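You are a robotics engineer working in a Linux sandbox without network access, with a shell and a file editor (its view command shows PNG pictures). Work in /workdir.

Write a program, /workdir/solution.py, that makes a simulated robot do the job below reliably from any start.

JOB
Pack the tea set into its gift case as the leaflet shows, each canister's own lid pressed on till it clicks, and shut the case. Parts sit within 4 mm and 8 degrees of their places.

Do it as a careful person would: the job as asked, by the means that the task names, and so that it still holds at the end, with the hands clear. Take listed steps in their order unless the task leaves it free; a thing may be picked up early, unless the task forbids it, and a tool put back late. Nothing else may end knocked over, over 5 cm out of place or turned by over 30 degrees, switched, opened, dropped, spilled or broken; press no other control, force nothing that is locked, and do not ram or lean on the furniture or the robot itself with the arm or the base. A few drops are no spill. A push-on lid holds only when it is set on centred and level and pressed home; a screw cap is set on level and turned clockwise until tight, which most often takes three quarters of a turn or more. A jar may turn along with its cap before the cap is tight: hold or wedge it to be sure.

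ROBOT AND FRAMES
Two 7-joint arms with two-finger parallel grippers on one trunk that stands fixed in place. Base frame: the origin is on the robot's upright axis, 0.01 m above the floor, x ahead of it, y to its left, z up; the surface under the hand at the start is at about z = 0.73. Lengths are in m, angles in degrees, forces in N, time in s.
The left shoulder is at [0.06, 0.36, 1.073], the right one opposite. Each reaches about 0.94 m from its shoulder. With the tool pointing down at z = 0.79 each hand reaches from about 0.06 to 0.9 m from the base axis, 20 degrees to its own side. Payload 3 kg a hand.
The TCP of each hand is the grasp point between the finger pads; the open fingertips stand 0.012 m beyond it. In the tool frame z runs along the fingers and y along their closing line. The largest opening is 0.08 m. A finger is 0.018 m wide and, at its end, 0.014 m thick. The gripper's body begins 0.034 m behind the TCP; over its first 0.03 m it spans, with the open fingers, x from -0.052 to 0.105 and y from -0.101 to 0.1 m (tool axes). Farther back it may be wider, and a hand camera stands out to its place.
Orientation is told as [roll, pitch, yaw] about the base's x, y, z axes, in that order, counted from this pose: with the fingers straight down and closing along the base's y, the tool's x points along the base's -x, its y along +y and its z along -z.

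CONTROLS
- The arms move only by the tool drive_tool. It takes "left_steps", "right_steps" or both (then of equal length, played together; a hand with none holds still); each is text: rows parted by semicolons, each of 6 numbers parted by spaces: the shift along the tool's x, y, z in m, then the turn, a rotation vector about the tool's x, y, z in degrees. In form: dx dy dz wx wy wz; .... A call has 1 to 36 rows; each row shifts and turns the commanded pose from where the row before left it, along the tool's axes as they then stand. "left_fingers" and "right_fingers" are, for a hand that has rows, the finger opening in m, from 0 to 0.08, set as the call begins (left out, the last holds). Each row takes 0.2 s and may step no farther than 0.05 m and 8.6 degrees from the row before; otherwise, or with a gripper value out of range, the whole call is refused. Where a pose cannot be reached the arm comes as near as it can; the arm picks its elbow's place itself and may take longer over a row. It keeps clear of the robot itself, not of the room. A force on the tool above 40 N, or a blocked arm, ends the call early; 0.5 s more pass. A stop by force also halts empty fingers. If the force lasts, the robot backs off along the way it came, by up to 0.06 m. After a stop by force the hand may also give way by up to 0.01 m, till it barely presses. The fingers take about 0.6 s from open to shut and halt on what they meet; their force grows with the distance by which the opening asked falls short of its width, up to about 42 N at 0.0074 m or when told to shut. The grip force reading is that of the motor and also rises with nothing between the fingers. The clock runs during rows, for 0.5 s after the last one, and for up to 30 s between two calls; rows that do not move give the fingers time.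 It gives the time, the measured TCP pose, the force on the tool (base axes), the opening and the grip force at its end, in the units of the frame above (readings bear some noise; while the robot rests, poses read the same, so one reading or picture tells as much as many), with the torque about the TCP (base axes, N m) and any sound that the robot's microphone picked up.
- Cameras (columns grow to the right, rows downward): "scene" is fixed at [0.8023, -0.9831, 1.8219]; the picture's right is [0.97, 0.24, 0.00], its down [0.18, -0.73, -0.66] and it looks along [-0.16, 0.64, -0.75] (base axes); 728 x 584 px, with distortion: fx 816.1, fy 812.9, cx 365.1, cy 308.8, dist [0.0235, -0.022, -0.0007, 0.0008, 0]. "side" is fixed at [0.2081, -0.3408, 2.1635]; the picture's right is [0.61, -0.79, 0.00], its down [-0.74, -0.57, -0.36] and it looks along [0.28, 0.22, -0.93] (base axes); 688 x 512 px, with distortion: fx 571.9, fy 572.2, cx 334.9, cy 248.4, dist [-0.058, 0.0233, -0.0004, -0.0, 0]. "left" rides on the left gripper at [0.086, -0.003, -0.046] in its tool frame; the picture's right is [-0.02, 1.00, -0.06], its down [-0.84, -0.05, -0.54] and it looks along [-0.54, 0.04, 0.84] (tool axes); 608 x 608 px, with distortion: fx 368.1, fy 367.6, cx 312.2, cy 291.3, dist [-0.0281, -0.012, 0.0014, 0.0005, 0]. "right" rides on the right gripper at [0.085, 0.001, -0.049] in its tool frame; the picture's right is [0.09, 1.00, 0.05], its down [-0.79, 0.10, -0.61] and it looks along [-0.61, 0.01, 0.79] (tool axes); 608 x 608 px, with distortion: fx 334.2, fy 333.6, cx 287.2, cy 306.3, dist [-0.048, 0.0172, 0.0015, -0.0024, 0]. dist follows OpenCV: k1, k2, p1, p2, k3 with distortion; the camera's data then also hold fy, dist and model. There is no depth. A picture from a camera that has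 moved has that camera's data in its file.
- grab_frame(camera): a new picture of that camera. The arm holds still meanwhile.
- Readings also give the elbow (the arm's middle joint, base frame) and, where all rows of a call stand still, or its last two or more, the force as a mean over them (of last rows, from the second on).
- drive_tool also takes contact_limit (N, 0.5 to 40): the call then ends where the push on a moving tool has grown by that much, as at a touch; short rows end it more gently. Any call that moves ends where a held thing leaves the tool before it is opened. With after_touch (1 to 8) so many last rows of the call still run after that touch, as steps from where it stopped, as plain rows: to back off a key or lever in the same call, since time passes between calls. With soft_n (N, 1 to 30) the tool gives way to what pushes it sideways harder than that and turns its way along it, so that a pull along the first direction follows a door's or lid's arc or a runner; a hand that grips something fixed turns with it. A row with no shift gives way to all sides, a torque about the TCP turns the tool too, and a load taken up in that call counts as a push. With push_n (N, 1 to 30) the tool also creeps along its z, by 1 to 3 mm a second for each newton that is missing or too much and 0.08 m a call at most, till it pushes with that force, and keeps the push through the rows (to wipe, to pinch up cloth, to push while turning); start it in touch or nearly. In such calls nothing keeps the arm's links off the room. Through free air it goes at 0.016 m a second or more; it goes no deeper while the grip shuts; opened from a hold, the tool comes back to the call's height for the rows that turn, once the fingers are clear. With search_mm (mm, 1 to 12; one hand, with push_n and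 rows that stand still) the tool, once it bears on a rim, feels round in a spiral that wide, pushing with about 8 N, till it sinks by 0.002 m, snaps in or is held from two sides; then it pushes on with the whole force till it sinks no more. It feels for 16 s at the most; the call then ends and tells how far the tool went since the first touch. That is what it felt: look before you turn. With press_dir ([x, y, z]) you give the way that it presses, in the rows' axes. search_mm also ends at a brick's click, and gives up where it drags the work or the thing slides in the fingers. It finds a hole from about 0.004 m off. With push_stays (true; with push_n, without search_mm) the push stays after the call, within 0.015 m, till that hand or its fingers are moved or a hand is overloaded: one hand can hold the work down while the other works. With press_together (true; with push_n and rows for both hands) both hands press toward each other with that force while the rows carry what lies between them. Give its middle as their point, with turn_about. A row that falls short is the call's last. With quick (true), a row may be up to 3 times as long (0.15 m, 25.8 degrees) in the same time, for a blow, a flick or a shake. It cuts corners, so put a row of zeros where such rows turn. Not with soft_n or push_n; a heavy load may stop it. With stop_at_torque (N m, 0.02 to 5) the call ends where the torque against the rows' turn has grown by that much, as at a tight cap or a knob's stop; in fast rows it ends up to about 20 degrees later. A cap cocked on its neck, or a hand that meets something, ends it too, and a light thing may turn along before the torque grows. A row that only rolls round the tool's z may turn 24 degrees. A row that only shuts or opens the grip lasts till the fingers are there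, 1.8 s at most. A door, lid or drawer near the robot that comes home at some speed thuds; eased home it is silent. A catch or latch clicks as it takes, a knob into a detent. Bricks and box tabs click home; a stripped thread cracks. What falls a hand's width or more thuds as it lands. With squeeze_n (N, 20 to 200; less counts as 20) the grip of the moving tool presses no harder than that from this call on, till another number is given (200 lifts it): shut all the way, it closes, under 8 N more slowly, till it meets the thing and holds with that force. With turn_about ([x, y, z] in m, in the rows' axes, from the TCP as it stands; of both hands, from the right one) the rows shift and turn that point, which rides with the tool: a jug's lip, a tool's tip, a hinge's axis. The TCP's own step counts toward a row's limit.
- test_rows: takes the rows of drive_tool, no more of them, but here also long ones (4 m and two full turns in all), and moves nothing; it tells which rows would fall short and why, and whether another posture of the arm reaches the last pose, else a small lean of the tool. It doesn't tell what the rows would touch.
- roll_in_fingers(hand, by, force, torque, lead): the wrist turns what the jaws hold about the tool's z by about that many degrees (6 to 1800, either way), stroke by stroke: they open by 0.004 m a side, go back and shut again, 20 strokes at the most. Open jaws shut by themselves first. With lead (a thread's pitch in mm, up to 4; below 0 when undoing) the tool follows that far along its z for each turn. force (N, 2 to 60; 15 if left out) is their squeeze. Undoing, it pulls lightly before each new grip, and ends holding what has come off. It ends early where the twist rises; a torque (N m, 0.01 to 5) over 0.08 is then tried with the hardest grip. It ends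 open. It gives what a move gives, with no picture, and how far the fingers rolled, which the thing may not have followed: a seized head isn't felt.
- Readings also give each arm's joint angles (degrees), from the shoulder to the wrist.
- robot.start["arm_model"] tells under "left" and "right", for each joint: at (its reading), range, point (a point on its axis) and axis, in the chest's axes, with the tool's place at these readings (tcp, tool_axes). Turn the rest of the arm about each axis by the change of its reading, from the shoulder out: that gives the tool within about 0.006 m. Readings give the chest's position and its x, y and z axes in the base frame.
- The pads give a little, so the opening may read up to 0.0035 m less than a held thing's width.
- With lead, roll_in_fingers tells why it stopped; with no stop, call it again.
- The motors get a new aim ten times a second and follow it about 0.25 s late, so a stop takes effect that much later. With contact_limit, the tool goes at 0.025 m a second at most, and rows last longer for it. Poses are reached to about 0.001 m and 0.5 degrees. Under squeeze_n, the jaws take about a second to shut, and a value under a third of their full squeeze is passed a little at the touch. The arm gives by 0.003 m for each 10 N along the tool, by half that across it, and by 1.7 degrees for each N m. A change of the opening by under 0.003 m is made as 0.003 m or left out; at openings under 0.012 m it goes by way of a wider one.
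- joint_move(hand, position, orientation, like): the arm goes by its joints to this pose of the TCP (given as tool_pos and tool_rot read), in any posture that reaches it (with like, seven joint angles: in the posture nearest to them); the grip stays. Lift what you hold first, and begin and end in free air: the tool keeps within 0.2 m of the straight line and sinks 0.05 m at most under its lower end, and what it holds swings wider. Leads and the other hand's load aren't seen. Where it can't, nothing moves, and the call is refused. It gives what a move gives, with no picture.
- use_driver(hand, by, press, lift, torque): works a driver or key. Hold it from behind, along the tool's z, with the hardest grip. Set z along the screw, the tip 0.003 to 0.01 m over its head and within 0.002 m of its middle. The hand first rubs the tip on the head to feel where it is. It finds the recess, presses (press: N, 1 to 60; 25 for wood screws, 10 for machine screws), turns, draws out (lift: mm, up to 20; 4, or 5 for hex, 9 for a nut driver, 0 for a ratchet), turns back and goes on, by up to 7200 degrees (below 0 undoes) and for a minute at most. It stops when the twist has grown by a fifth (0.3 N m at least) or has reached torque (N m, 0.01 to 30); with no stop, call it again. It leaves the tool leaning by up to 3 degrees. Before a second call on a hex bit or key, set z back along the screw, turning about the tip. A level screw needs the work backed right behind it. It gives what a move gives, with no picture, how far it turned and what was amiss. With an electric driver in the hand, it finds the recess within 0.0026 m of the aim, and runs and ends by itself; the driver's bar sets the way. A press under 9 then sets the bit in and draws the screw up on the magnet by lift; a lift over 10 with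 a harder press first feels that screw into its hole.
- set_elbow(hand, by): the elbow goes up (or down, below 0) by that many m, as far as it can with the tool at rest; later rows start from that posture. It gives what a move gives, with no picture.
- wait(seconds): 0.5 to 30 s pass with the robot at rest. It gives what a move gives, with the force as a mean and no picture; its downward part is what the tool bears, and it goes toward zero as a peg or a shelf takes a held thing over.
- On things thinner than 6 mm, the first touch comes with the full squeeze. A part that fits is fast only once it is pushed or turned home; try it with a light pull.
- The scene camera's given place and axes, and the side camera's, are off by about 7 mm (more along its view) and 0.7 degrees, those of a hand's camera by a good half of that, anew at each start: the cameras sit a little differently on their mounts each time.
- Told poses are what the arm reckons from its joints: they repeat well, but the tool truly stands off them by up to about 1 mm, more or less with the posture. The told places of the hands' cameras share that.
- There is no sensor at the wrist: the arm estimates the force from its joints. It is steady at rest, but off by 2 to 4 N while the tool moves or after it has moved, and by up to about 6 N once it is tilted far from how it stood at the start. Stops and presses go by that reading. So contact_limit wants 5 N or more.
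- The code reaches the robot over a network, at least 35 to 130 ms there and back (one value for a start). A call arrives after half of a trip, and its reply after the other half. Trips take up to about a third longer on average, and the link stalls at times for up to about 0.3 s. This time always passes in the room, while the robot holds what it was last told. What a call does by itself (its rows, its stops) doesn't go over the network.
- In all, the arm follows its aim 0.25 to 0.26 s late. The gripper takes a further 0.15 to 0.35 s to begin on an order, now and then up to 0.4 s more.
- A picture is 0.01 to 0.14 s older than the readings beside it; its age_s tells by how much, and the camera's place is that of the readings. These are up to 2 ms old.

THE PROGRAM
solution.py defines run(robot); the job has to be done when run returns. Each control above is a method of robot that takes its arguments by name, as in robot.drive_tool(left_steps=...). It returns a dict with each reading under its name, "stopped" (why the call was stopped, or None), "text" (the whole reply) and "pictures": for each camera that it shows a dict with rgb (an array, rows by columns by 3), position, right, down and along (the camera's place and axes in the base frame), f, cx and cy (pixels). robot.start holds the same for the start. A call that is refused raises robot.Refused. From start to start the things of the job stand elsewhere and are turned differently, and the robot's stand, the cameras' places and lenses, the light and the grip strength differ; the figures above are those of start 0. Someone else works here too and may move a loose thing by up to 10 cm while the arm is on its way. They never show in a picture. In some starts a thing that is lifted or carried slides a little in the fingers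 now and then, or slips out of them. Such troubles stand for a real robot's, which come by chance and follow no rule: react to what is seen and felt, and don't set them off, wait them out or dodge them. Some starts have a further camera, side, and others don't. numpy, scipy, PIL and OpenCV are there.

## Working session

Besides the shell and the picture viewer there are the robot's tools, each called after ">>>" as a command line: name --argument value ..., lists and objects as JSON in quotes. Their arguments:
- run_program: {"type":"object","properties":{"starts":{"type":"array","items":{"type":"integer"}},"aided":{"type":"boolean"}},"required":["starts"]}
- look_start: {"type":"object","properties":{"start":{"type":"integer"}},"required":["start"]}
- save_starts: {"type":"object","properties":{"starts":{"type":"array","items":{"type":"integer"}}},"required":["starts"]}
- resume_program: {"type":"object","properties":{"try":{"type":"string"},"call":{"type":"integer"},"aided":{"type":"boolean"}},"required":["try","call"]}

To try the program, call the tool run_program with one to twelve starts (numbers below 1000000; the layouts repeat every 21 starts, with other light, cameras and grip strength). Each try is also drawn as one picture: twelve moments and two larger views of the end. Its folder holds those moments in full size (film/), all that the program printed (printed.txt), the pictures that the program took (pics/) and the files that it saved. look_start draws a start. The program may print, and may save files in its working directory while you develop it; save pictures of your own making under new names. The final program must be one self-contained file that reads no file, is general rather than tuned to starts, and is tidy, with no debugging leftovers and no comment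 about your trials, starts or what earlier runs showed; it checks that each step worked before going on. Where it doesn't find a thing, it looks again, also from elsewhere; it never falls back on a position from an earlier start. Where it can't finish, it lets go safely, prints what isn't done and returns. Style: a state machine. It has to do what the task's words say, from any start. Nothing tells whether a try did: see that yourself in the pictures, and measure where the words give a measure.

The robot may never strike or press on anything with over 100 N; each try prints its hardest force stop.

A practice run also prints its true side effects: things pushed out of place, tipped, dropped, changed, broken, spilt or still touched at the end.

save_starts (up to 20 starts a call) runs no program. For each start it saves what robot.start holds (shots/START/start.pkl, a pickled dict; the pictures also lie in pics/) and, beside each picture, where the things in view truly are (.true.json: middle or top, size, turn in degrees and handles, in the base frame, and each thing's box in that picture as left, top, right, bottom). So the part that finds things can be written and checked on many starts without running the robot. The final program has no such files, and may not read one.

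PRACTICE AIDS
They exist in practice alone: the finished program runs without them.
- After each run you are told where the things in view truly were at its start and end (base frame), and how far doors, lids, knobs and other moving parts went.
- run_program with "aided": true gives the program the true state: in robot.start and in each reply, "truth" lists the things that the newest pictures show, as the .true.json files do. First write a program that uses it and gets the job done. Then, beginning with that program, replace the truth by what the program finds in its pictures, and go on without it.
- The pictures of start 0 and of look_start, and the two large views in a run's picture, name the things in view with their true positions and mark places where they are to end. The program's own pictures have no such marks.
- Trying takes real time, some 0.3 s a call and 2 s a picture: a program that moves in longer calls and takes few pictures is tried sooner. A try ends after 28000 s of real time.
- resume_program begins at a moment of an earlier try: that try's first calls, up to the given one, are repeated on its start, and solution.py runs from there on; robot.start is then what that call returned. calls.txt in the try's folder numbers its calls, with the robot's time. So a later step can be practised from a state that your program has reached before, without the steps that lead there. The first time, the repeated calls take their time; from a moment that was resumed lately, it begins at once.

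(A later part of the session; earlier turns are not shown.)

>>> run_program --starts '[5,6,7,8,9,10,11,12]' --aided true

```text
start 5: the program ran to its end; ended at 916 s after 495 calls; force stops 0; side effects: none; picture: runs/017_start5/film.png
truly, at the start (base frame, m): wooden gift case middle [0.628, 0.048, 0.755], turned -90.0 degrees; small clay teapot middle [0.45, 0.292, 0.763], turned -51.0 degrees; small clay lid middle [0.392, -0.199, 0.751], turned -21.0 degrees; green serving beaker middle [0.697, -0.213, 0.767], turned -143.0 degrees; tea strainer middle [0.781, 0.237, 0.752], turned 30.0 degrees; white tasting cup middle [0.825, 0.4, 0.759], turned 177.0 degrees; white tasting cup middle [0.474, 0.462, 0.759], turned 178.0 degrees; white tasting cup middle [0.669, 0.256, 0.759], turned -160.0 degrees; green tasting cup middle [0.844, 0.172, 0.759], turned 32.0 degrees; green tasting cup middle [0.548, -0.281, 0.759], turned 144.0 degrees; green tasting cup middle [0.679, 0.402, 0.759], turned 150.0 degrees; red tea canister middle [0.855, -0.039, 0.769], turned 52.0 degrees; black tea canister middle [0.434, 0.135, 0.769], turned 53.0 degrees; blue tea canister middle [0.779, -0.249, 0.769], turned -32.0 degrees; red canister lid middle [0.705, -0.358, 0.747], turned 14.0 degrees; black canister lid middle [0.601, -0.172, 0.747], turned -158.0 degrees
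truly, at the end (base frame, m): wooden gift case middle [0.465, 0.048, 0.755], turned -1.0 degrees; small clay teapot middle [0.384, 0.117, 0.773], turned 1.0 degrees; small clay lid middle [0.384, 0.118, 0.804], turned 8.0 degrees; green serving beaker middle [0.506, 0.117, 0.777], turned -95.0 degrees; tea strainer middle [0.506, 0.118, 0.801], turned 10.0 degrees; white tasting cup middle [0.423, 0.036, 0.77], turned 14.0 degrees; white tasting cup middle [0.352, 0.037, 0.77], turned -174.0 degrees; white tasting cup middle [0.499, 0.036, 0.77], turned -150.0 degrees; green tasting cup middle [0.846, 0.169, 0.759], turned 29.0 degrees; green tasting cup middle [0.351, -0.031, 0.77], turned -177.0 degrees; green tasting cup middle [0.425, -0.033, 0.77], turned 9.0 degrees; red tea canister middle [0.855, -0.039, 0.769], turned 52.0 degrees; black tea canister middle [0.584, 0.465, 0.769], turned 93.0 degrees; blue tea canister middle [0.779, -0.249, 0.769], turned -32.0 degrees; red canister lid middle [0.705, -0.358, 0.747], turned 14.0 degrees; black canister lid middle [0.601, -0.172, 0.747], turned -158.0 degrees

start 6: the program ran to its end; ended at 785 s after 508 calls; force stops 0; side effects: none; picture: runs/017_start6/film.png
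truly, at the start (base frame, m): wooden gift case middle [0.538, 0.008, 0.765], turned 155.0 degrees; small clay teapot middle [0.429, 0.246, 0.772], turned -159.0 degrees; small clay lid middle [0.603, 0.363, 0.761], turned -28.0 degrees; green serving beaker middle [0.377, -0.198, 0.776], turned 139.0 degrees; tea strainer middle [0.397, -0.341, 0.762], turned 70.0 degrees; white tasting cup middle [0.815, 0.06, 0.769], turned 74.0 degrees; white tasting cup middle [0.931, -0.176, 0.769], turned 37.0 degrees; white tasting cup middle [0.78, -0.052, 0.769], turned 46.0 degrees; green tasting cup middle [0.784, 0.387, 0.769], turned 26.0 degrees; green tasting cup middle [0.624, 0.217, 0.769], turned -46.0 degrees; green tasting cup middle [0.511, 0.351, 0.769], turned 57.0 degrees; red tea canister middle [0.751, 0.21, 0.778], turned -122.0 degrees; black tea canister middle [0.618, -0.336, 0.778], turned -53.0 degrees; blue tea canister middle [0.767, -0.136, 0.778], turned 37.0 degrees; red canister lid middle [0.73, -0.246, 0.757], turned -82.0 degrees; black canister lid middle [0.69, -0.38, 0.757], turned -155.0 degrees
truly, at the end (base frame, m): wooden gift case middle [0.542, 0.05, 0.765], turned -176.0 degrees; small clay teapot middle [0.625, -0.008, 0.782], turned -176.0 degrees; small clay lid middle [0.625, -0.008, 0.812], turned -64.0 degrees; green serving beaker middle [0.508, -0.019, 0.786], turned 63.0 degrees; tea strainer middle [0.508, -0.018, 0.808], turned 108.0 degrees; white tasting cup middle [0.649, 0.069, 0.779], turned 118.0 degrees; white tasting cup middle [0.508, 0.062, 0.779], turned -142.0 degrees; white tasting cup middle [0.579, 0.065, 0.779], turned -61.0 degrees; green tasting cup middle [0.505, 0.127, 0.779], turned -30.0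 degrees; green tasting cup middle [0.574, 0.131, 0.779], turned -32.0 degrees; green tasting cup middle [0.645, 0.136, 0.779], turned 11.0 degrees; red tea canister middle [0.438, -0.029, 0.788], turned 122.0 degrees; black tea canister middle [0.431, 0.043, 0.788], turned -88.0 degrees; blue tea canister middle [0.427, 0.115, 0.788], turned 121.0 degrees; red canister lid middle [0.438, -0.029, 0.815], turned 22.0 degrees; black canister lid middle [0.431, 0.043, 0.815], turned 179.0 degrees

start 7: the program ran to its end; ended at 878 s after 544 calls; force stops 0; side effects: none; picture: runs/017_start7/film.png
truly, at the start (base frame, m): wooden gift case middle [0.62, -0.02, 0.746], turned -93.0 degrees; small clay teapot middle [0.464, 0.214, 0.754], turned -1.0 degrees; small clay lid middle [0.584, 0.268, 0.743], turned -157.0 degrees; green serving beaker middle [0.801, 0.261, 0.758], turned -114.0 degrees; tea strainer middle [0.82, 0.178, 0.744], turned 35.0 degrees; white tasting cup middle [0.86, 0.086, 0.751], turned -176.0 degrees; white tasting cup middle [0.706, -0.222, 0.751], turned -38.0 degrees; white tasting cup middle [0.679, 0.229, 0.751], turned 31.0 degrees; green tasting cup middle [0.424, -0.228, 0.751], turned 39.0 degrees; green tasting cup middle [0.458, -0.115, 0.751], turned 30.0 degrees; green tasting cup middle [0.861, 0.006, 0.751], turned 86.0 degrees; red tea canister middle [0.739, -0.324, 0.76], turned -47.0 degrees; black tea canister middle [0.545, -0.232, 0.76], turned 87.0 degrees; blue tea canister middle [0.408, -0.056, 0.76], turned 174.0 degrees; red canister lid middle [0.713, 0.374, 0.738], turned -107.0 degrees; black canister lid middle [0.591, -0.298, 0.738], turned 159.0 degrees
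truly, at the end (base frame, m): wooden gift case middle [0.619, -0.139, 0.746], turned -107.0 degrees; small clay teapot middle [0.706, -0.084, 0.764], turned -106.0 degrees; small clay lid middle [0.705, -0.085, 0.794], turned 176.0 degrees; green serving beaker middle [0.672, -0.195, 0.768], turned -122.0 degrees; tea strainer middle [0.671, -0.195, 0.79], turned -13.0 degrees; white tasting cup middle [0.597, -0.164, 0.761], turned 127.0 degrees; white tasting cup middle [0.641, -0.031, 0.761], turned -36.0 degrees; white tasting cup middle [0.618, -0.097, 0.761], turned -73.0 degrees; green tasting cup middle [0.558, -0.079, 0.761], turned 176.0 degrees; green tasting cup middle [0.578, -0.014, 0.761], turned 8.0 degrees; green tasting cup middle [0.535, -0.146, 0.761], turned -82.0 degrees; red tea canister middle [0.656, -0.266, 0.77], turned -104.0 degrees; black tea canister middle [0.587, -0.244, 0.77], turned 110.0 degrees; blue tea canister middle [0.517, -0.223, 0.77], turned 169.0 degrees; red canister lid middle [0.656, -0.266, 0.797], turned 15.0 degrees; black canister lid middle [0.587, -0.244, 0.797], turned -178.0 degrees

start 8: the program ran to its end; ended at 651 s after 395 calls; force stops 0; side effects: none; picture: runs/017_start8/film.png
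truly, at the start (base frame, m): wooden gift case middle [0.634, 0.05, 0.752], turned -76.0 degrees; small clay teapot middle [0.427, 0.301, 0.76], turned -15.0 degrees; small clay lid middle [0.611, 0.49, 0.748], turned -103.0 degrees; green serving beaker middle [0.394, 0.162, 0.763], turned -5.0 degrees; tea strainer middle [0.51, -0.225, 0.75], turned 79.0 degrees; white tasting cup middle [0.585, -0.221, 0.756], turned -66.0 degrees; white tasting cup middle [0.473, 0.012, 0.756], turned -32.0 degrees; white tasting cup middle [0.562, 0.333, 0.756], turned 146.0 degrees; green tasting cup middle [0.418, -0.185, 0.756], turned 104.0 degrees; green tasting cup middle [0.878, 0.059, 0.756], turned 144.0 degrees; green tasting cup middle [0.738, 0.375, 0.756], turned -172.0 degrees; red tea canister middle [0.862, 0.149, 0.765], turned 168.0 degrees; black tea canister middle [0.53, 0.45, 0.765], turned 45.0 degrees; blue tea canister middle [0.683, -0.192, 0.765], turned -78.0 degrees; red canister lid middle [0.714, 0.48, 0.744], turned 129.0 degrees; black canister lid middle [0.805, -0.236, 0.744], turned -73.0 degrees
truly, at the end (base frame, m): wooden gift case middle [0.595, 0.05, 0.752], turned -150.0 degrees; small clay teapot middle [0.697, 0.034, 0.77], turned -149.0 degrees; small clay lid middle [0.697, 0.033, 0.8], turned -124.0 degrees; green serving beaker middle [0.595, -0.028, 0.774], turned -15.0 degrees; tea strainer middle [0.594, -0.029, 0.796], turned 79.0 degrees; white tasting cup middle [0.559, 0.045, 0.767], turned 93.0 degrees; white tasting cup middle [0.622, 0.08, 0.767], turned 58.0 degrees; white tasting cup middle [0.684, 0.116, 0.767], turned -145.0 degrees; green tasting cup middle [0.65, 0.174, 0.767], turned 123.0 degrees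; green tasting cup middle [0.878, 0.059, 0.756], turned 144.0 degrees; green tasting cup middle [0.702, 0.334, 0.757], turned 151.0 degrees; red tea canister middle [0.862, 0.149, 0.765], turned 168.0 degrees; black tea canister middle [0.53, 0.45, 0.765], turned 45.0 degrees; blue tea canister middle [0.683, -0.192, 0.765], turned -78.0 degrees; red canister lid middle [0.714, 0.48, 0.744], turned 129.0 degrees; black canister lid middle [0.805, -0.236, 0.744], turned -73.0 degrees

start 9: the program ran to its end; ended at 791 s after 516 calls; force stops 0; side effects: none; picture: runs/017_start9/film.png
truly, at the start (base frame, m): wooden gift case middle [0.698, -0.014, 0.75], turned 152.0 degrees; small clay teapot middle [0.446, 0.218, 0.758], turned 165.0 degrees; small clay lid middle [0.553, 0.316, 0.747], turned -94.0 degrees; green serving beaker middle [0.829, 0.257, 0.761], turned -51.0 degrees; tea strainer middle [0.737, 0.194, 0.748], turned 89.0 degrees; white tasting cup middle [0.525, 0.388, 0.755], turned -143.0 degrees; white tasting cup middle [0.633, 0.214, 0.755], turned -40.0 degrees; white tasting cup middle [0.686, 0.351, 0.755], turned -173.0 degrees; green tasting cup middle [0.381, -0.16, 0.755], turned -120.0 degrees; green tasting cup middle [0.667, -0.234, 0.755], turned -61.0 degrees; green tasting cup middle [0.428, -0.068, 0.755], turned 169.0 degrees; red tea canister middle [0.496, -0.348, 0.763], turned -111.0 degrees; black tea canister middle [0.937, -0.211, 0.763], turned -112.0 degrees; blue tea canister middle [0.81, 0.377, 0.763], turned 78.0 degrees; red canister lid middle [0.539, -0.233, 0.743], turned -173.0 degrees; black canister lid middle [0.707, -0.288, 0.743], turned -23.0 degrees
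truly, at the end (base frame, m): wooden gift case middle [0.578, 0.147, 0.75], turned -163.0 degrees; small clay teapot middle [0.672, 0.109, 0.768], turned -163.0 degrees; small clay lid middle [0.671, 0.108, 0.797], turned -97.0 degrees; green serving beaker middle [0.562, 0.073, 0.771], turned -104.0 degrees; tea strainer middle [0.561, 0.074, 0.794], turned 70.0 degrees; white tasting cup middle [0.677, 0.19, 0.765], turned -106.0 degrees; white tasting cup middle [0.545, 0.149, 0.765], turned 70.0 degrees; white tasting cup middle [0.61, 0.169, 0.765], turned 144.0 degrees; green tasting cup middle [0.656, 0.25, 0.765], turned -96.0 degrees; green tasting cup middle [0.592, 0.231, 0.765], turned 35.0 degrees; green tasting cup middle [0.524, 0.211, 0.765], turned 87.0 degrees; red tea canister middle [0.495, 0.047, 0.773], turned 36.0 degrees; black tea canister middle [0.473, 0.116, 0.773], turned 149.0 degrees; blue tea canister middle [0.453, 0.184, 0.773], turned 55.0 degrees; red canister lid middle [0.495, 0.047, 0.8], turned 150.0 degrees; black canister lid middle [0.475, 0.117, 0.81], turned 66.0 degrees

start 10: the program ran to its end; ended at 697 s after 441 calls; force stops 0; side effects: none; picture: runs/017_start10/film.png
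truly, at the start (base frame, m): wooden gift case middle [0.811, -0.107, 0.754], turned -1.0 degrees; small clay teapot middle [0.525, 0.091, 0.762], turned -80.0 degrees; small clay lid middle [0.693, 0.124, 0.751], turned 101.0 degrees; green serving beaker middle [0.581, 0.212, 0.765], turned -100.0 degrees; tea strainer middle [0.414, -0.381, 0.752], turned -71.0 degrees; white tasting cup middle [0.776, 0.234, 0.758], turned 14.0 degrees; white tasting cup middle [0.404, -0.096, 0.758], turned 164.0 degrees; white tasting cup middle [0.805, -0.32, 0.758], turned 69.0 degrees; green tasting cup middle [0.668, -0.28, 0.758], turned -161.0 degrees; green tasting cup middle [0.51, -0.011, 0.758], turned 96.0 degrees; green tasting cup middle [0.511, -0.193, 0.758], turned 100.0 degrees; red tea canister middle [0.471, 0.171, 0.767], turned -34.0 degrees; black tea canister middle [0.661, 0.28, 0.767], turned 53.0 degrees; blue tea canister middle [0.6, -0.124, 0.767], turned 112.0 degrees; red canister lid middle [0.621, -0.412, 0.746], turned 82.0 degrees; black canister lid middle [0.6, -0.318, 0.746], turned -121.0 degrees
truly, at the end (base frame, m): wooden gift case middle [0.65, -0.106, 0.754], turned -16.0 degrees; small clay teapot middle [0.593, -0.024, 0.772], turned -15.0 degrees; small clay lid middle [0.594, -0.023, 0.801], turned -75.0 degrees; green serving beaker middle [0.704, -0.053, 0.775], turned -26.0 degrees; tea strainer middle [0.704, -0.053, 0.797], turned -42.0 degrees; white tasting cup middle [0.677, -0.126, 0.768], turned 92.0 degrees; white tasting cup middle [0.545, -0.088, 0.768], turned 109.0 degrees; white tasting cup middle [0.611, -0.107, 0.768], turned 73.0 degrees; green tasting cup middle [0.593, -0.169, 0.768], turned -177.0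 degrees; green tasting cup middle [0.526, -0.151, 0.768], turned 80.0 degrees; green tasting cup middle [0.66, -0.189, 0.768], turned 124.0 degrees; red tea canister middle [0.331, 0.039, 0.767], turned -42.0 degrees; black tea canister middle [0.661, 0.28, 0.767], turned 53.0 degrees; blue tea canister middle [0.36, 0.0, 0.767], turned 142.0 degrees; red canister lid middle [0.621, -0.412, 0.746], turned 82.0 degrees; black canister lid middle [0.6, -0.318, 0.746], turned -121.0 degrees

start 11: the program ran to its end; ended at 834 s after 535 calls; force stops 0; side effects: none; picture: runs/017_start11/film.png
truly, at the start (base frame, m): wooden gift case middle [0.538, 0.291, 0.765], turned -8.0 degrees; small clay teapot middle [0.583, 0.783, 0.772], turned -94.0 degrees; small clay lid middle [0.48, 0.021, 0.761], turned 42.0 degrees; green serving beaker middle [0.848, 0.249, 0.776], turned -158.0 degrees; tea strainer middle [0.668, 0.604, 0.762], turned -65.0 degrees; white tasting cup middle [0.543, 0.564, 0.769], turned -162.0 degrees; white tasting cup middle [0.823, 0.348, 0.769], turned -171.0 degrees; white tasting cup middle [0.755, 0.486, 0.769], turned -62.0 degrees; green tasting cup middle [0.85, 0.44, 0.769], turned -112.0 degrees; green tasting cup middle [0.547, 0.097, 0.769], turned 0.0 degrees; green tasting cup middle [0.275, 0.532, 0.769], turned -130.0 degrees; red tea canister middle [0.662, 0.06, 0.778], turned 168.0 degrees; black tea canister middle [0.926, 0.258, 0.778], turned 148.0 degrees; blue tea canister middle [0.604, -0.081, 0.778], turned -12.0 degrees; red canister lid middle [0.773, -0.039, 0.757], turned 22.0 degrees; black canister lid middle [0.8, 0.082, 0.757], turned -85.0 degrees
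truly, at the end (base frame, m): wooden gift case middle [0.54, 0.411, 0.765], turned 7.0 degrees; small clay teapot middle [0.453, 0.465, 0.783], turned 8.0 degrees; small clay lid middle [0.452, 0.466, 0.813], turned 69.0 degrees; green serving beaker middle [0.57, 0.482, 0.786], turned -71.0 degrees; tea strainer middle [0.57, 0.482, 0.809], turned -134.0 degrees; white tasting cup middle [0.43, 0.384, 0.779], turned 109.0 degrees; white tasting cup middle [0.503, 0.394, 0.779], turned 176.0 degrees; white tasting cup middle [0.572, 0.402, 0.779], turned -15.0 degrees; green tasting cup middle [0.51, 0.327, 0.779], turned 125.0 degrees; green tasting cup middle [0.44, 0.319, 0.779], turned -13.0 degrees; green tasting cup middle [0.58, 0.335, 0.779], turned 123.0 degrees; red tea canister middle [0.643, 0.497, 0.788], turned -105.0 degrees; black tea canister middle [0.65, 0.425, 0.788], turned -45.0 degrees; blue tea canister middle [0.659, 0.352, 0.788], turned -3.0 degrees; red canister lid middle [0.643, 0.497, 0.816], turned 78.0 degrees; black canister lid middle [0.65, 0.425, 0.816], turned -19.0 degrees

start 12: the program ran to its end; ended at 1128 s after 671 calls; force stops 0; side effects: none; picture: runs/017_start12/film.png
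truly, at the start (base frame, m): wooden gift case middle [0.788, -0.151, 0.751], turned 85.0 degrees; small clay teapot middle [0.49, 0.203, 0.758], turned 25.0 degrees; small clay lid middle [0.741, -0.388, 0.747], turned 154.0 degrees; green serving beaker middle [0.401, -0.272, 0.761], turned -70.0 degrees; tea strainer middle [0.809, 0.241, 0.748], turned 36.0 degrees; white tasting cup middle [0.387, -0.176, 0.755], turned -19.0 degrees; white tasting cup middle [0.664, 0.129, 0.755], turned 52.0 degrees; white tasting cup middle [0.673, 0.283, 0.755], turned -111.0 degrees; green tasting cup middle [0.553, 0.006, 0.755], turned -155.0 degrees; green tasting cup middle [0.558, -0.257, 0.755], turned 75.0 degrees; green tasting cup middle [0.745, 0.089, 0.755], turned -50.0 degrees; red tea canister middle [0.539, -0.14, 0.763], turned 101.0 degrees; black tea canister middle [0.376, -0.002, 0.763], turned -174.0 degrees; blue tea canister middle [0.731, -0.485, 0.763], turned -148.0 degrees; red canister lid middle [0.415, -0.361, 0.743], turned 113.0 degrees; black canister lid middle [0.544, 0.318, 0.743], turned -81.0 degrees
truly, at the end (base frame, m): wooden gift case middle [0.628, -0.229, 0.751], turned 174.0 degrees; small clay teapot middle [0.697, -0.298, 0.768], turned 175.0 degrees; small clay lid middle [0.695, -0.297, 0.8], turned 27.0 degrees; green serving beaker middle [0.585, -0.287, 0.771], turned -17.0 degrees; tea strainer middle [0.586, -0.287, 0.793], turned -11.0 degrees; white tasting cup middle [0.733, -0.228, 0.764], turned -5.0 degrees; white tasting cup middle [0.666, -0.221, 0.764], turned 5.0 degrees; white tasting cup middle [0.6, -0.214, 0.764], turned -160.0 degrees; green tasting cup middle [0.674, -0.16, 0.764], turned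 -142.0 degrees; green tasting cup middle [0.739, -0.165, 0.764], turned 109.0 degrees; green tasting cup middle [0.604, -0.152, 0.764], turned -95.0 degrees; red tea canister middle [0.517, -0.286, 0.773], turned -145.0 degrees; black tea canister middle [0.524, -0.217, 0.773], turned 169.0 degrees; blue tea canister middle [0.532, -0.148, 0.773], turned -84.0 degrees; red canister lid middle [0.517, -0.286, 0.799], turned 39.0 degrees; black canister lid middle [0.524, -0.218, 0.8], turned -151.0 degrees
```

```bash
cd /workdir; python3 rep.py 017
```

```text
--- 017_start5 snaps 0 493 == set_aside t=912 cpu=375
102 STOCK 16 views 38 []
120 TROUBLE the teapot is not where it was <teapot left lean 0 cost 0.7>
172 STOCK 16 views 22 []
230 ! drive_tool stopped: stopped in row 5 (right hand): the held thing left the tool
230 ~SLID drive_tool beaker [-0.9 1.2 63.7] tilt 0 vs 0.2
230 TROUBLE the beaker is not in the fingers as it should be <beaker right lean 0 cost 1.5>
231 ~SLID joint_move beaker [-320.2 49.7 79.7] tilt 0 vs 0.3
231 TROUBLE the beaker is not in the fingers as it should be <beaker right lean 0 cost 1.5>
277 STOCK 16 views 18 []
392 ~SLID drive_tool white cup [ 1.1 0.1 -2.3] tilt 0 vs 0.0
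396 ~SLID joint_move white cup [-2.5 0.1 -2.6] tilt 5 vs 0.0
404 sits [-2.8 -0. 0.2] 0.38 <white cup left lean -24 cost 3.3>
493 ! drive_tool stopped: stopped in row 5 (left hand): the held thing left the tool
493 ~SLID drive_tool green cup [ 2.2 -2.6 53.9] tilt 0 vs 0.22
493 TROUBLE the green cup is not in the fingers as it should be <green cup left lean -12 cost 2.7>
494 ~SLID joint_move green cup [266.4 -60.7 0.6] tilt 0 vs 0.36
495 ~SLID joint_move green cup [178.7 80.6 28.9] tilt 0 vs 0.22
495 TROUBLE the green cup is not in the fingers as it should be <green cup left lean -12 cost 2.7>
--- 017_start6 snaps 2 507 == set_aside t=783 cpu=69
51 STOCK 16 views 20 []
58 ! drive_tool stopped: stopped in row 12 (right hand): the arm was blocked (forearm on something outside)
59 TROUBLE the right hand did not get to its grip: stopped in row 12 (right hand): the arm was blocked (forearm on something outside) <beaker right lean -12 cost 1.6>
87 STOCK 16 views 12 []
169 ~SLID joint_move strainer [-1. -0.7 2.5] tilt 1 vs 0.14
174 depth [0.2 0.9 2.4] [0.2 0.8 0.7] <strainer right lean 12 cost 2.3>
236 sits [-1.7 0. -2.5] 0.63 <white cup left lean 24 cost 3.4>
247 ~SLID drive_tool white cup [-6.2 1.1 6.1] tilt 3 vs 0.1
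266 ~SLID drive_tool white cup [-0.7 1.6 -0.6] tilt 3 vs 0.0
312 depth [0.2 0.3 1.9] [0.9 0.1 1.6] <green cup left lean 0 cost 1.8>
362 ! drive_tool stopped: stopped in row 6 (right hand): the held thing left the tool
362 ~SLID drive_tool black canister [ -6.4 -14.8 69. ] tilt 0 vs 0.22
363 TROUBLE the black canister can't be made out in the fingers <black canister right lean 0 cost 1.6>
364 ~SLID joint_move black canister [-234. -5.4 80.5] tilt 0 vs 0.1
364 TROUBLE the black canister is not in the fingers as it should be <black canister right lean 0 cost 1.6>
391 STOCK 16 views 12 []
468 ~SLID drive_tool red lid [ 2.8 0. -5.1] tilt 0 vs 0.1
507 ! joint_move stopped: stopped (right hand): the held thing left the tool heard: thud
507 TROUBLE the right arm was stopped: stopped (right hand): the held thing left the tool <blue lid right lean -12 cost 3.4>
508 TROUBLE the blue lid is not in the fingers as it should be <blue lid right lean -12 cost 3.4>
--- 017_start7 snaps 3 544 == fetch t=878 cpu=140
51 STOCK 16 views 20 []
186 ~SLID joint_move teapot [-0.9 -0.2 6.1] tilt 0 vs 0.36
190 depth [ 0.7 -0.4 6.4] [-1.1 1.3 0.5] <teapot right lean 0 cost 2.1>
191 searched [ 0.5 -0.3 4.9] [-2.3 2.6 8.4] 
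194 sits [ 2.4 -0.1 5.6] 0.58 <teapot right lean 0 cost 2.1>
270 ~SLID joint_move white cup [-0.6 -1.1 -0.3] tilt 3 vs 0.0
277 sits [-0.4 -2.7 -1.3] 1.91 <white cup left lean 0 cost 1.6>
288 ~SLID joint_move white cup [ 1.9 -0.1 -1.5] tilt 0 vs 0.1
303 TROUBLE the green cup is not where it was <green cup right lean 0 cost 2.1>
331 STOCK 16 views 12 []
342 ~SLID joint_move green cup [-0.7 -2.3 -1.6] tilt 6 vs 0.1
477 TROUBLE the case is not where it was <red lid left lean -24 cost 4.5>
523 ~SLID drive_tool black lid [ 0.1 0. -4.4] tilt 0 vs 0.51
526 sits [-0.9 2.5 -1.3] 0.25 <black lid right lean 0 cost 2.2>
540 depth [-0.2 0.2 4.4] [0. 1.8 0.4] <blue lid right lean 0 cost 2.2>
544 CRASH Traceback (most recent call last):
 File "solution.py", line 2118, in run
 try: _run(r)
 File "solution.py", line 2045, in run
 File "solution.py", line 1904, in run
 state = state()
 File "solution.py", line 2058, in g
 File "solution.py", line 1990, in fetch
 seat = next(seat for seat in self.seats if not seat.part)
--- 017_start8 snaps 0 324 == recover t=521 cpu=91
52 STOCK 16 views 20 []
227 TROUBLE the white cup has moved <white cup right lean 57 cost 2.9>
255 STOCK 16 views 12 []
264 ~SLID drive_tool white cup [ 1.3 0.7 -2.1] tilt 0 vs 0.05
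293 ~SLID drive_tool white cup [ 1.9 -0.7 -1.9] tilt 0 vs 0.0
323 ! drive_tool stopped: stopped in row 6 (left hand): the held thing left the tool
323 ~SLID drive_tool green cup [ 29.6 -35.6 77.8] tilt 77 vs 0.0
323 TROUBLE the green cup is not in the fingers as it should be <green cup left lean 0 cost 1.8>
324 ~SLID joint_move green cup [-243.8 3.8 70.5] tilt 0 vs 0.28
324 TROUBLE the green cup is not in the fingers as it should be <green cup left lean 0 cost 1.8>
395 STOCK 15 views 26 [('green tasting cup', [0.702, 0.334, 0.757], 81)]
--- 017_start9 snaps 2 516 == fetch t=791 cpu=90
50 STOCK 16 views 20 []
262 ~SLID joint_move green cup [-0.2 -1.3 -1.4] tilt 4 vs 0.22
423 ~SLID drive_tool red lid [ 2.4 -0.4 -1.9] tilt 1 vs 0.5
439 ! joint_move stopped: stopped (right hand): the held thing left the tool heard: thud
439 ~SLID joint_move black lid [-183.1 -299.4 307.8] tilt 178 vs 0.45
439 TROUBLE the right arm was stopped: stopped (right hand): the held thing left the tool <black lid right lean 0 cost 2.4>
440 ~SLID joint_move black lid [-170.2 -218.6 307.1] tilt 180 vs 0.32
441 ~SLID joint_move black lid [-225.2 -194. 187.7] tilt 180 vs 0.22
442 ~SLID joint_move black lid [-302.2 -202.5 79.7] tilt 180 vs 0.1
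442 TROUBLE the black lid is not in the fingers as it should be <black lid right lean 0 cost 2.4>
470 STOCK 16 views 12 [('black canister lid', [0.789, -0.34, 0.743], 180)]
479 ~SLID drive_tool black lid [ 1.4 -0.3 0.1] tilt 180 vs 0.1
488 depth [ 0. -0.2 10.5] [ 0.9 -0.2 0.3] <black lid right lean -12 cost 3.2>
489 searched [-0.9 1.5 9.2] [ 2.2 -3.7 6.8] 
head pan, tilt: [-1.3, 48.2]
490 ~SLID drive_tool black lid [-1. -0.8 -6.3] tilt 180 vs 0.3
493 sits [-1.2 -1.2 4.9] 0.99 <black lid right lean -12 cost 3.2>
516 CRASH Traceback (most recent call last):
 File "solution.py", line 2118, in run
 try: _run(r)
 File "solution.py", line 2045, in run
 File "solution.py", line 1904, in run
 state = state()
 File "solution.py", line 2058, in g
 File "solution.py", line 1990, in fetch
 seat = next(seat for seat in self.seats if not seat.part)
--- 017_start10 snaps 0 440 == set_aside t=696 cpu=77
55 STOCK 16 views 20 []
79 TROUBLE the green cup is not where it was <green cup right lean 0 cost 0.7>
107 STOCK 16 views 12 []
134 ! drive_tool stopped: stopped in row 6 (left hand): the held thing left the tool
134 ~SLID drive_tool teapot [-8.1 21.7 79.9] tilt 2 vs 0.22
135 TROUBLE the teapot can't be made out in the fingers <teapot left lean 0 cost 0.7>
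136 ~SLID joint_move teapot [-220.3 46. 80.2] tilt 0 vs 0.22
136 TROUBLE the teapot is not in the fingers as it should be <teapot left lean 0 cost 0.7>
162 STOCK 16 views 12 []
440 ! joint_move stopped: stopped (right hand): the held thing left the tool heard: thud
440 ~SLID joint_move red canister [ 43. 14.3 129.3] tilt 0 vs 0.54
440 TROUBLE the right arm was stopped: stopped (right hand): the held thing left the tool <red canister right lean 0 cost 2.1>
441 ~SLID joint_move red canister [79.1 4.9 80.6] tilt 0 vs 0.2
441 TROUBLE the red canister is not in the fingers as it should be <red canister right lean 0 cost 2.1>
--- 017_start11 snaps 3 535 == fetch t=834 cpu=86
62 STOCK 16 views 24 []
72 ~SLID joint_move strainer [0.2 0.3 2.3] tilt 0 vs 0.1
95 ~SLID joint_move white cup [-0.7 0.3 0.3] tilt 3 vs 0.13
179 sits [0.4 1. 2.8] 0.85 <teapot left lean 24 cost 4.5>
184 TROUBLE the strainer is not where it was <strainer left lean 0 cost 1.7>
211 STOCK 16 views 12 []
259 ~SLID drive_tool white cup [ 0.3 -0.3 5.9] tilt 1 vs 0.1
266 depth [0.3 0.1 6.6] [ 0.5 0.6 -0.2] <white cup left lean 0 cost 1.5>
267 searched [-0.9 -1.5 5.8] [ 5.8 -1.4 7.9] 
head pan, tilt: [25.4, 48.1]
270 sits [-0.6 -2.4 6.2] 1.59 <white cup left lean 0 cost 1.5>
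375 ! joint_move stopped: stopped (left hand): the held thing left the tool
375 ~SLID joint_move red canister [ 46.7 -147.4 89.4] tilt 0 vs 1.22
375 TROUBLE the left arm was stopped: stopped (left hand): the held thing left the tool <red canister left lean 0 cost 1.9>
376 ~SLID joint_move red canister [-110.9 101.6 79.7] tilt 0 vs 0.1
376 TROUBLE the red canister is not in the fingers as it should be <red canister left lean 0 cost 1.9>
401 STOCK 16 views 12 []
474 ~SLID drive_tool red lid [-0.1 -0.1 -4.4] tilt 0 vs 0.61
477 sits [ 1.3 0.7 -2.6] 1.3 <red lid left lean -12 cost 3.2>
494 ~SLID drive_tool black lid [ 1.1 0.1 -4.5] tilt 0 vs 0.61
497 sits [ 2. -0.2 -4.3] 0.64 <black lid left lean 0 cost 2.7>
535 CRASH Traceback (most recent call last):
 File "solution.py", line 2118, in run
 try: _run(r)
 File "solution.py", line 2045, in run
 File "solution.py", line 1904, in run
 state = state()
 File "solution.py", line 2058, in g
 File "solution.py", line 1990, in fetch
 seat = next(seat for seat in self.seats if not seat.part)
--- 017_start12 snaps 3 671 == fetch t=1128 cpu=609
53 STOCK 16 views 20 []
99 TROUBLE the green cup has moved <green cup right lean -24 cost 2.0>
128 STOCK 16 views 12 []
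141 ~SLID joint_move green cup [ 1.4 -0.1 -2.1] tilt 0 vs 0.22
165 ~SLID joint_move clay lid [-1.5 0.1 -3.7] tilt 3 vs 0.13
238 ~SLID drive_tool teapot [-0.1 0.1 2.4] tilt 0 vs 0.22
240 depth [ 0.7 -0.1 2.9] [0.9 0.1 2.1] <teapot right lean 0 cost 2.4>
243 sits [ 0.7 -1. 5.3] 0.52 <teapot right lean 0 cost 2.4>
251 TROUBLE the strainer is not where it was <strainer left lean -12 cost 3.0>
304 STOCK 16 views 20 []
344 ~SLID drive_tool clay lid [-0.2 -0.3 -0.8] tilt 4 vs 0.1
344 depth [-0.1 0. 5.5] [ 0.1 -1.2 2.4] <clay lid right lean 0 cost 3.0>
347 sits [ 1.6 -0.5 6.2] 1.17 <clay lid right lean 0 cost 3.0>
435 ~SLID drive_tool green cup [ 0.3 -1.5 -2.1] tilt 4 vs 0.1
453 ~SLID joint_move green cup [ 0.2 -0.8 -1.8] tilt 3 vs 0.36
545 ~SLID drive_tool red lid [-0.8 0.3 -5. ] tilt 0 vs 0.42
548 sits [-1.2 -0. -4.4] 0.2 <red lid right lean -12 cost 4.0>
562 ! joint_move stopped: stopped (left hand): the held thing left the tool
562 ~SLID joint_move black lid [24. 25.3 84.5] tilt 0 vs 0.45
562 TROUBLE the left arm was stopped: stopped (left hand): the held thing left the tool <black lid left lean 0 cost 2.4>
588 STOCK 16 views 12 [('small clay lid', [0.695, -0.297, 0.8], 12)]
606 ~SLID drive_tool black lid [ 0.1 0.2 -4.3] tilt 1 vs 0.28
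607 ! drive_tool stopped: None heard: pop
609 TROUBLE no hand can get at the blue lid <black lid left lean 0 cost 2.4>
635 STOCK 16 views 12 [('small clay lid', [0.695, -0.297, 0.8], 12)]
671 CRASH Traceback (most recent call last):
 File "solution.py", line 2118, in run
 try: _run(r)
 File "solution.py", line 2045, in run
 File "solution.py", line 1904, in run
 state = state()
 File "solution.py", line 2058, in g
 File "solution.py", line 1990, in fetch
 seat = next(seat for seat in self.seats if not seat.part)
```

```bash
cd /workdir && ls && wc -l src/*
```

```text
ba0.pkl
ba0.py
bak
base.py
block.py
build.py
calls.py
core.py
dev
ed.py
f1.txt
f2.txt
feas.py
geo0.py
ld.py
mont.py
pic.py
pics
prof.py
prof2.py
prof3.py
rep.py
runs
sc.py
shots
snap.py
solution.py
src
start0
t1.py
t2.py
tr.py
view
  122 src/00_head.py
  154 src/10_view.py
  222 src/20_case.py
  231 src/30_parts.py
  219 src/40_search.py
   97 src/50_arm.py
  106 src/60_hand.py
  130 src/65_scene.py
  320 src/70_plan.py
  127 src/80_worker.py
  138 src/85_handler.py
  157 src/90_packer.py
 2023 total
```

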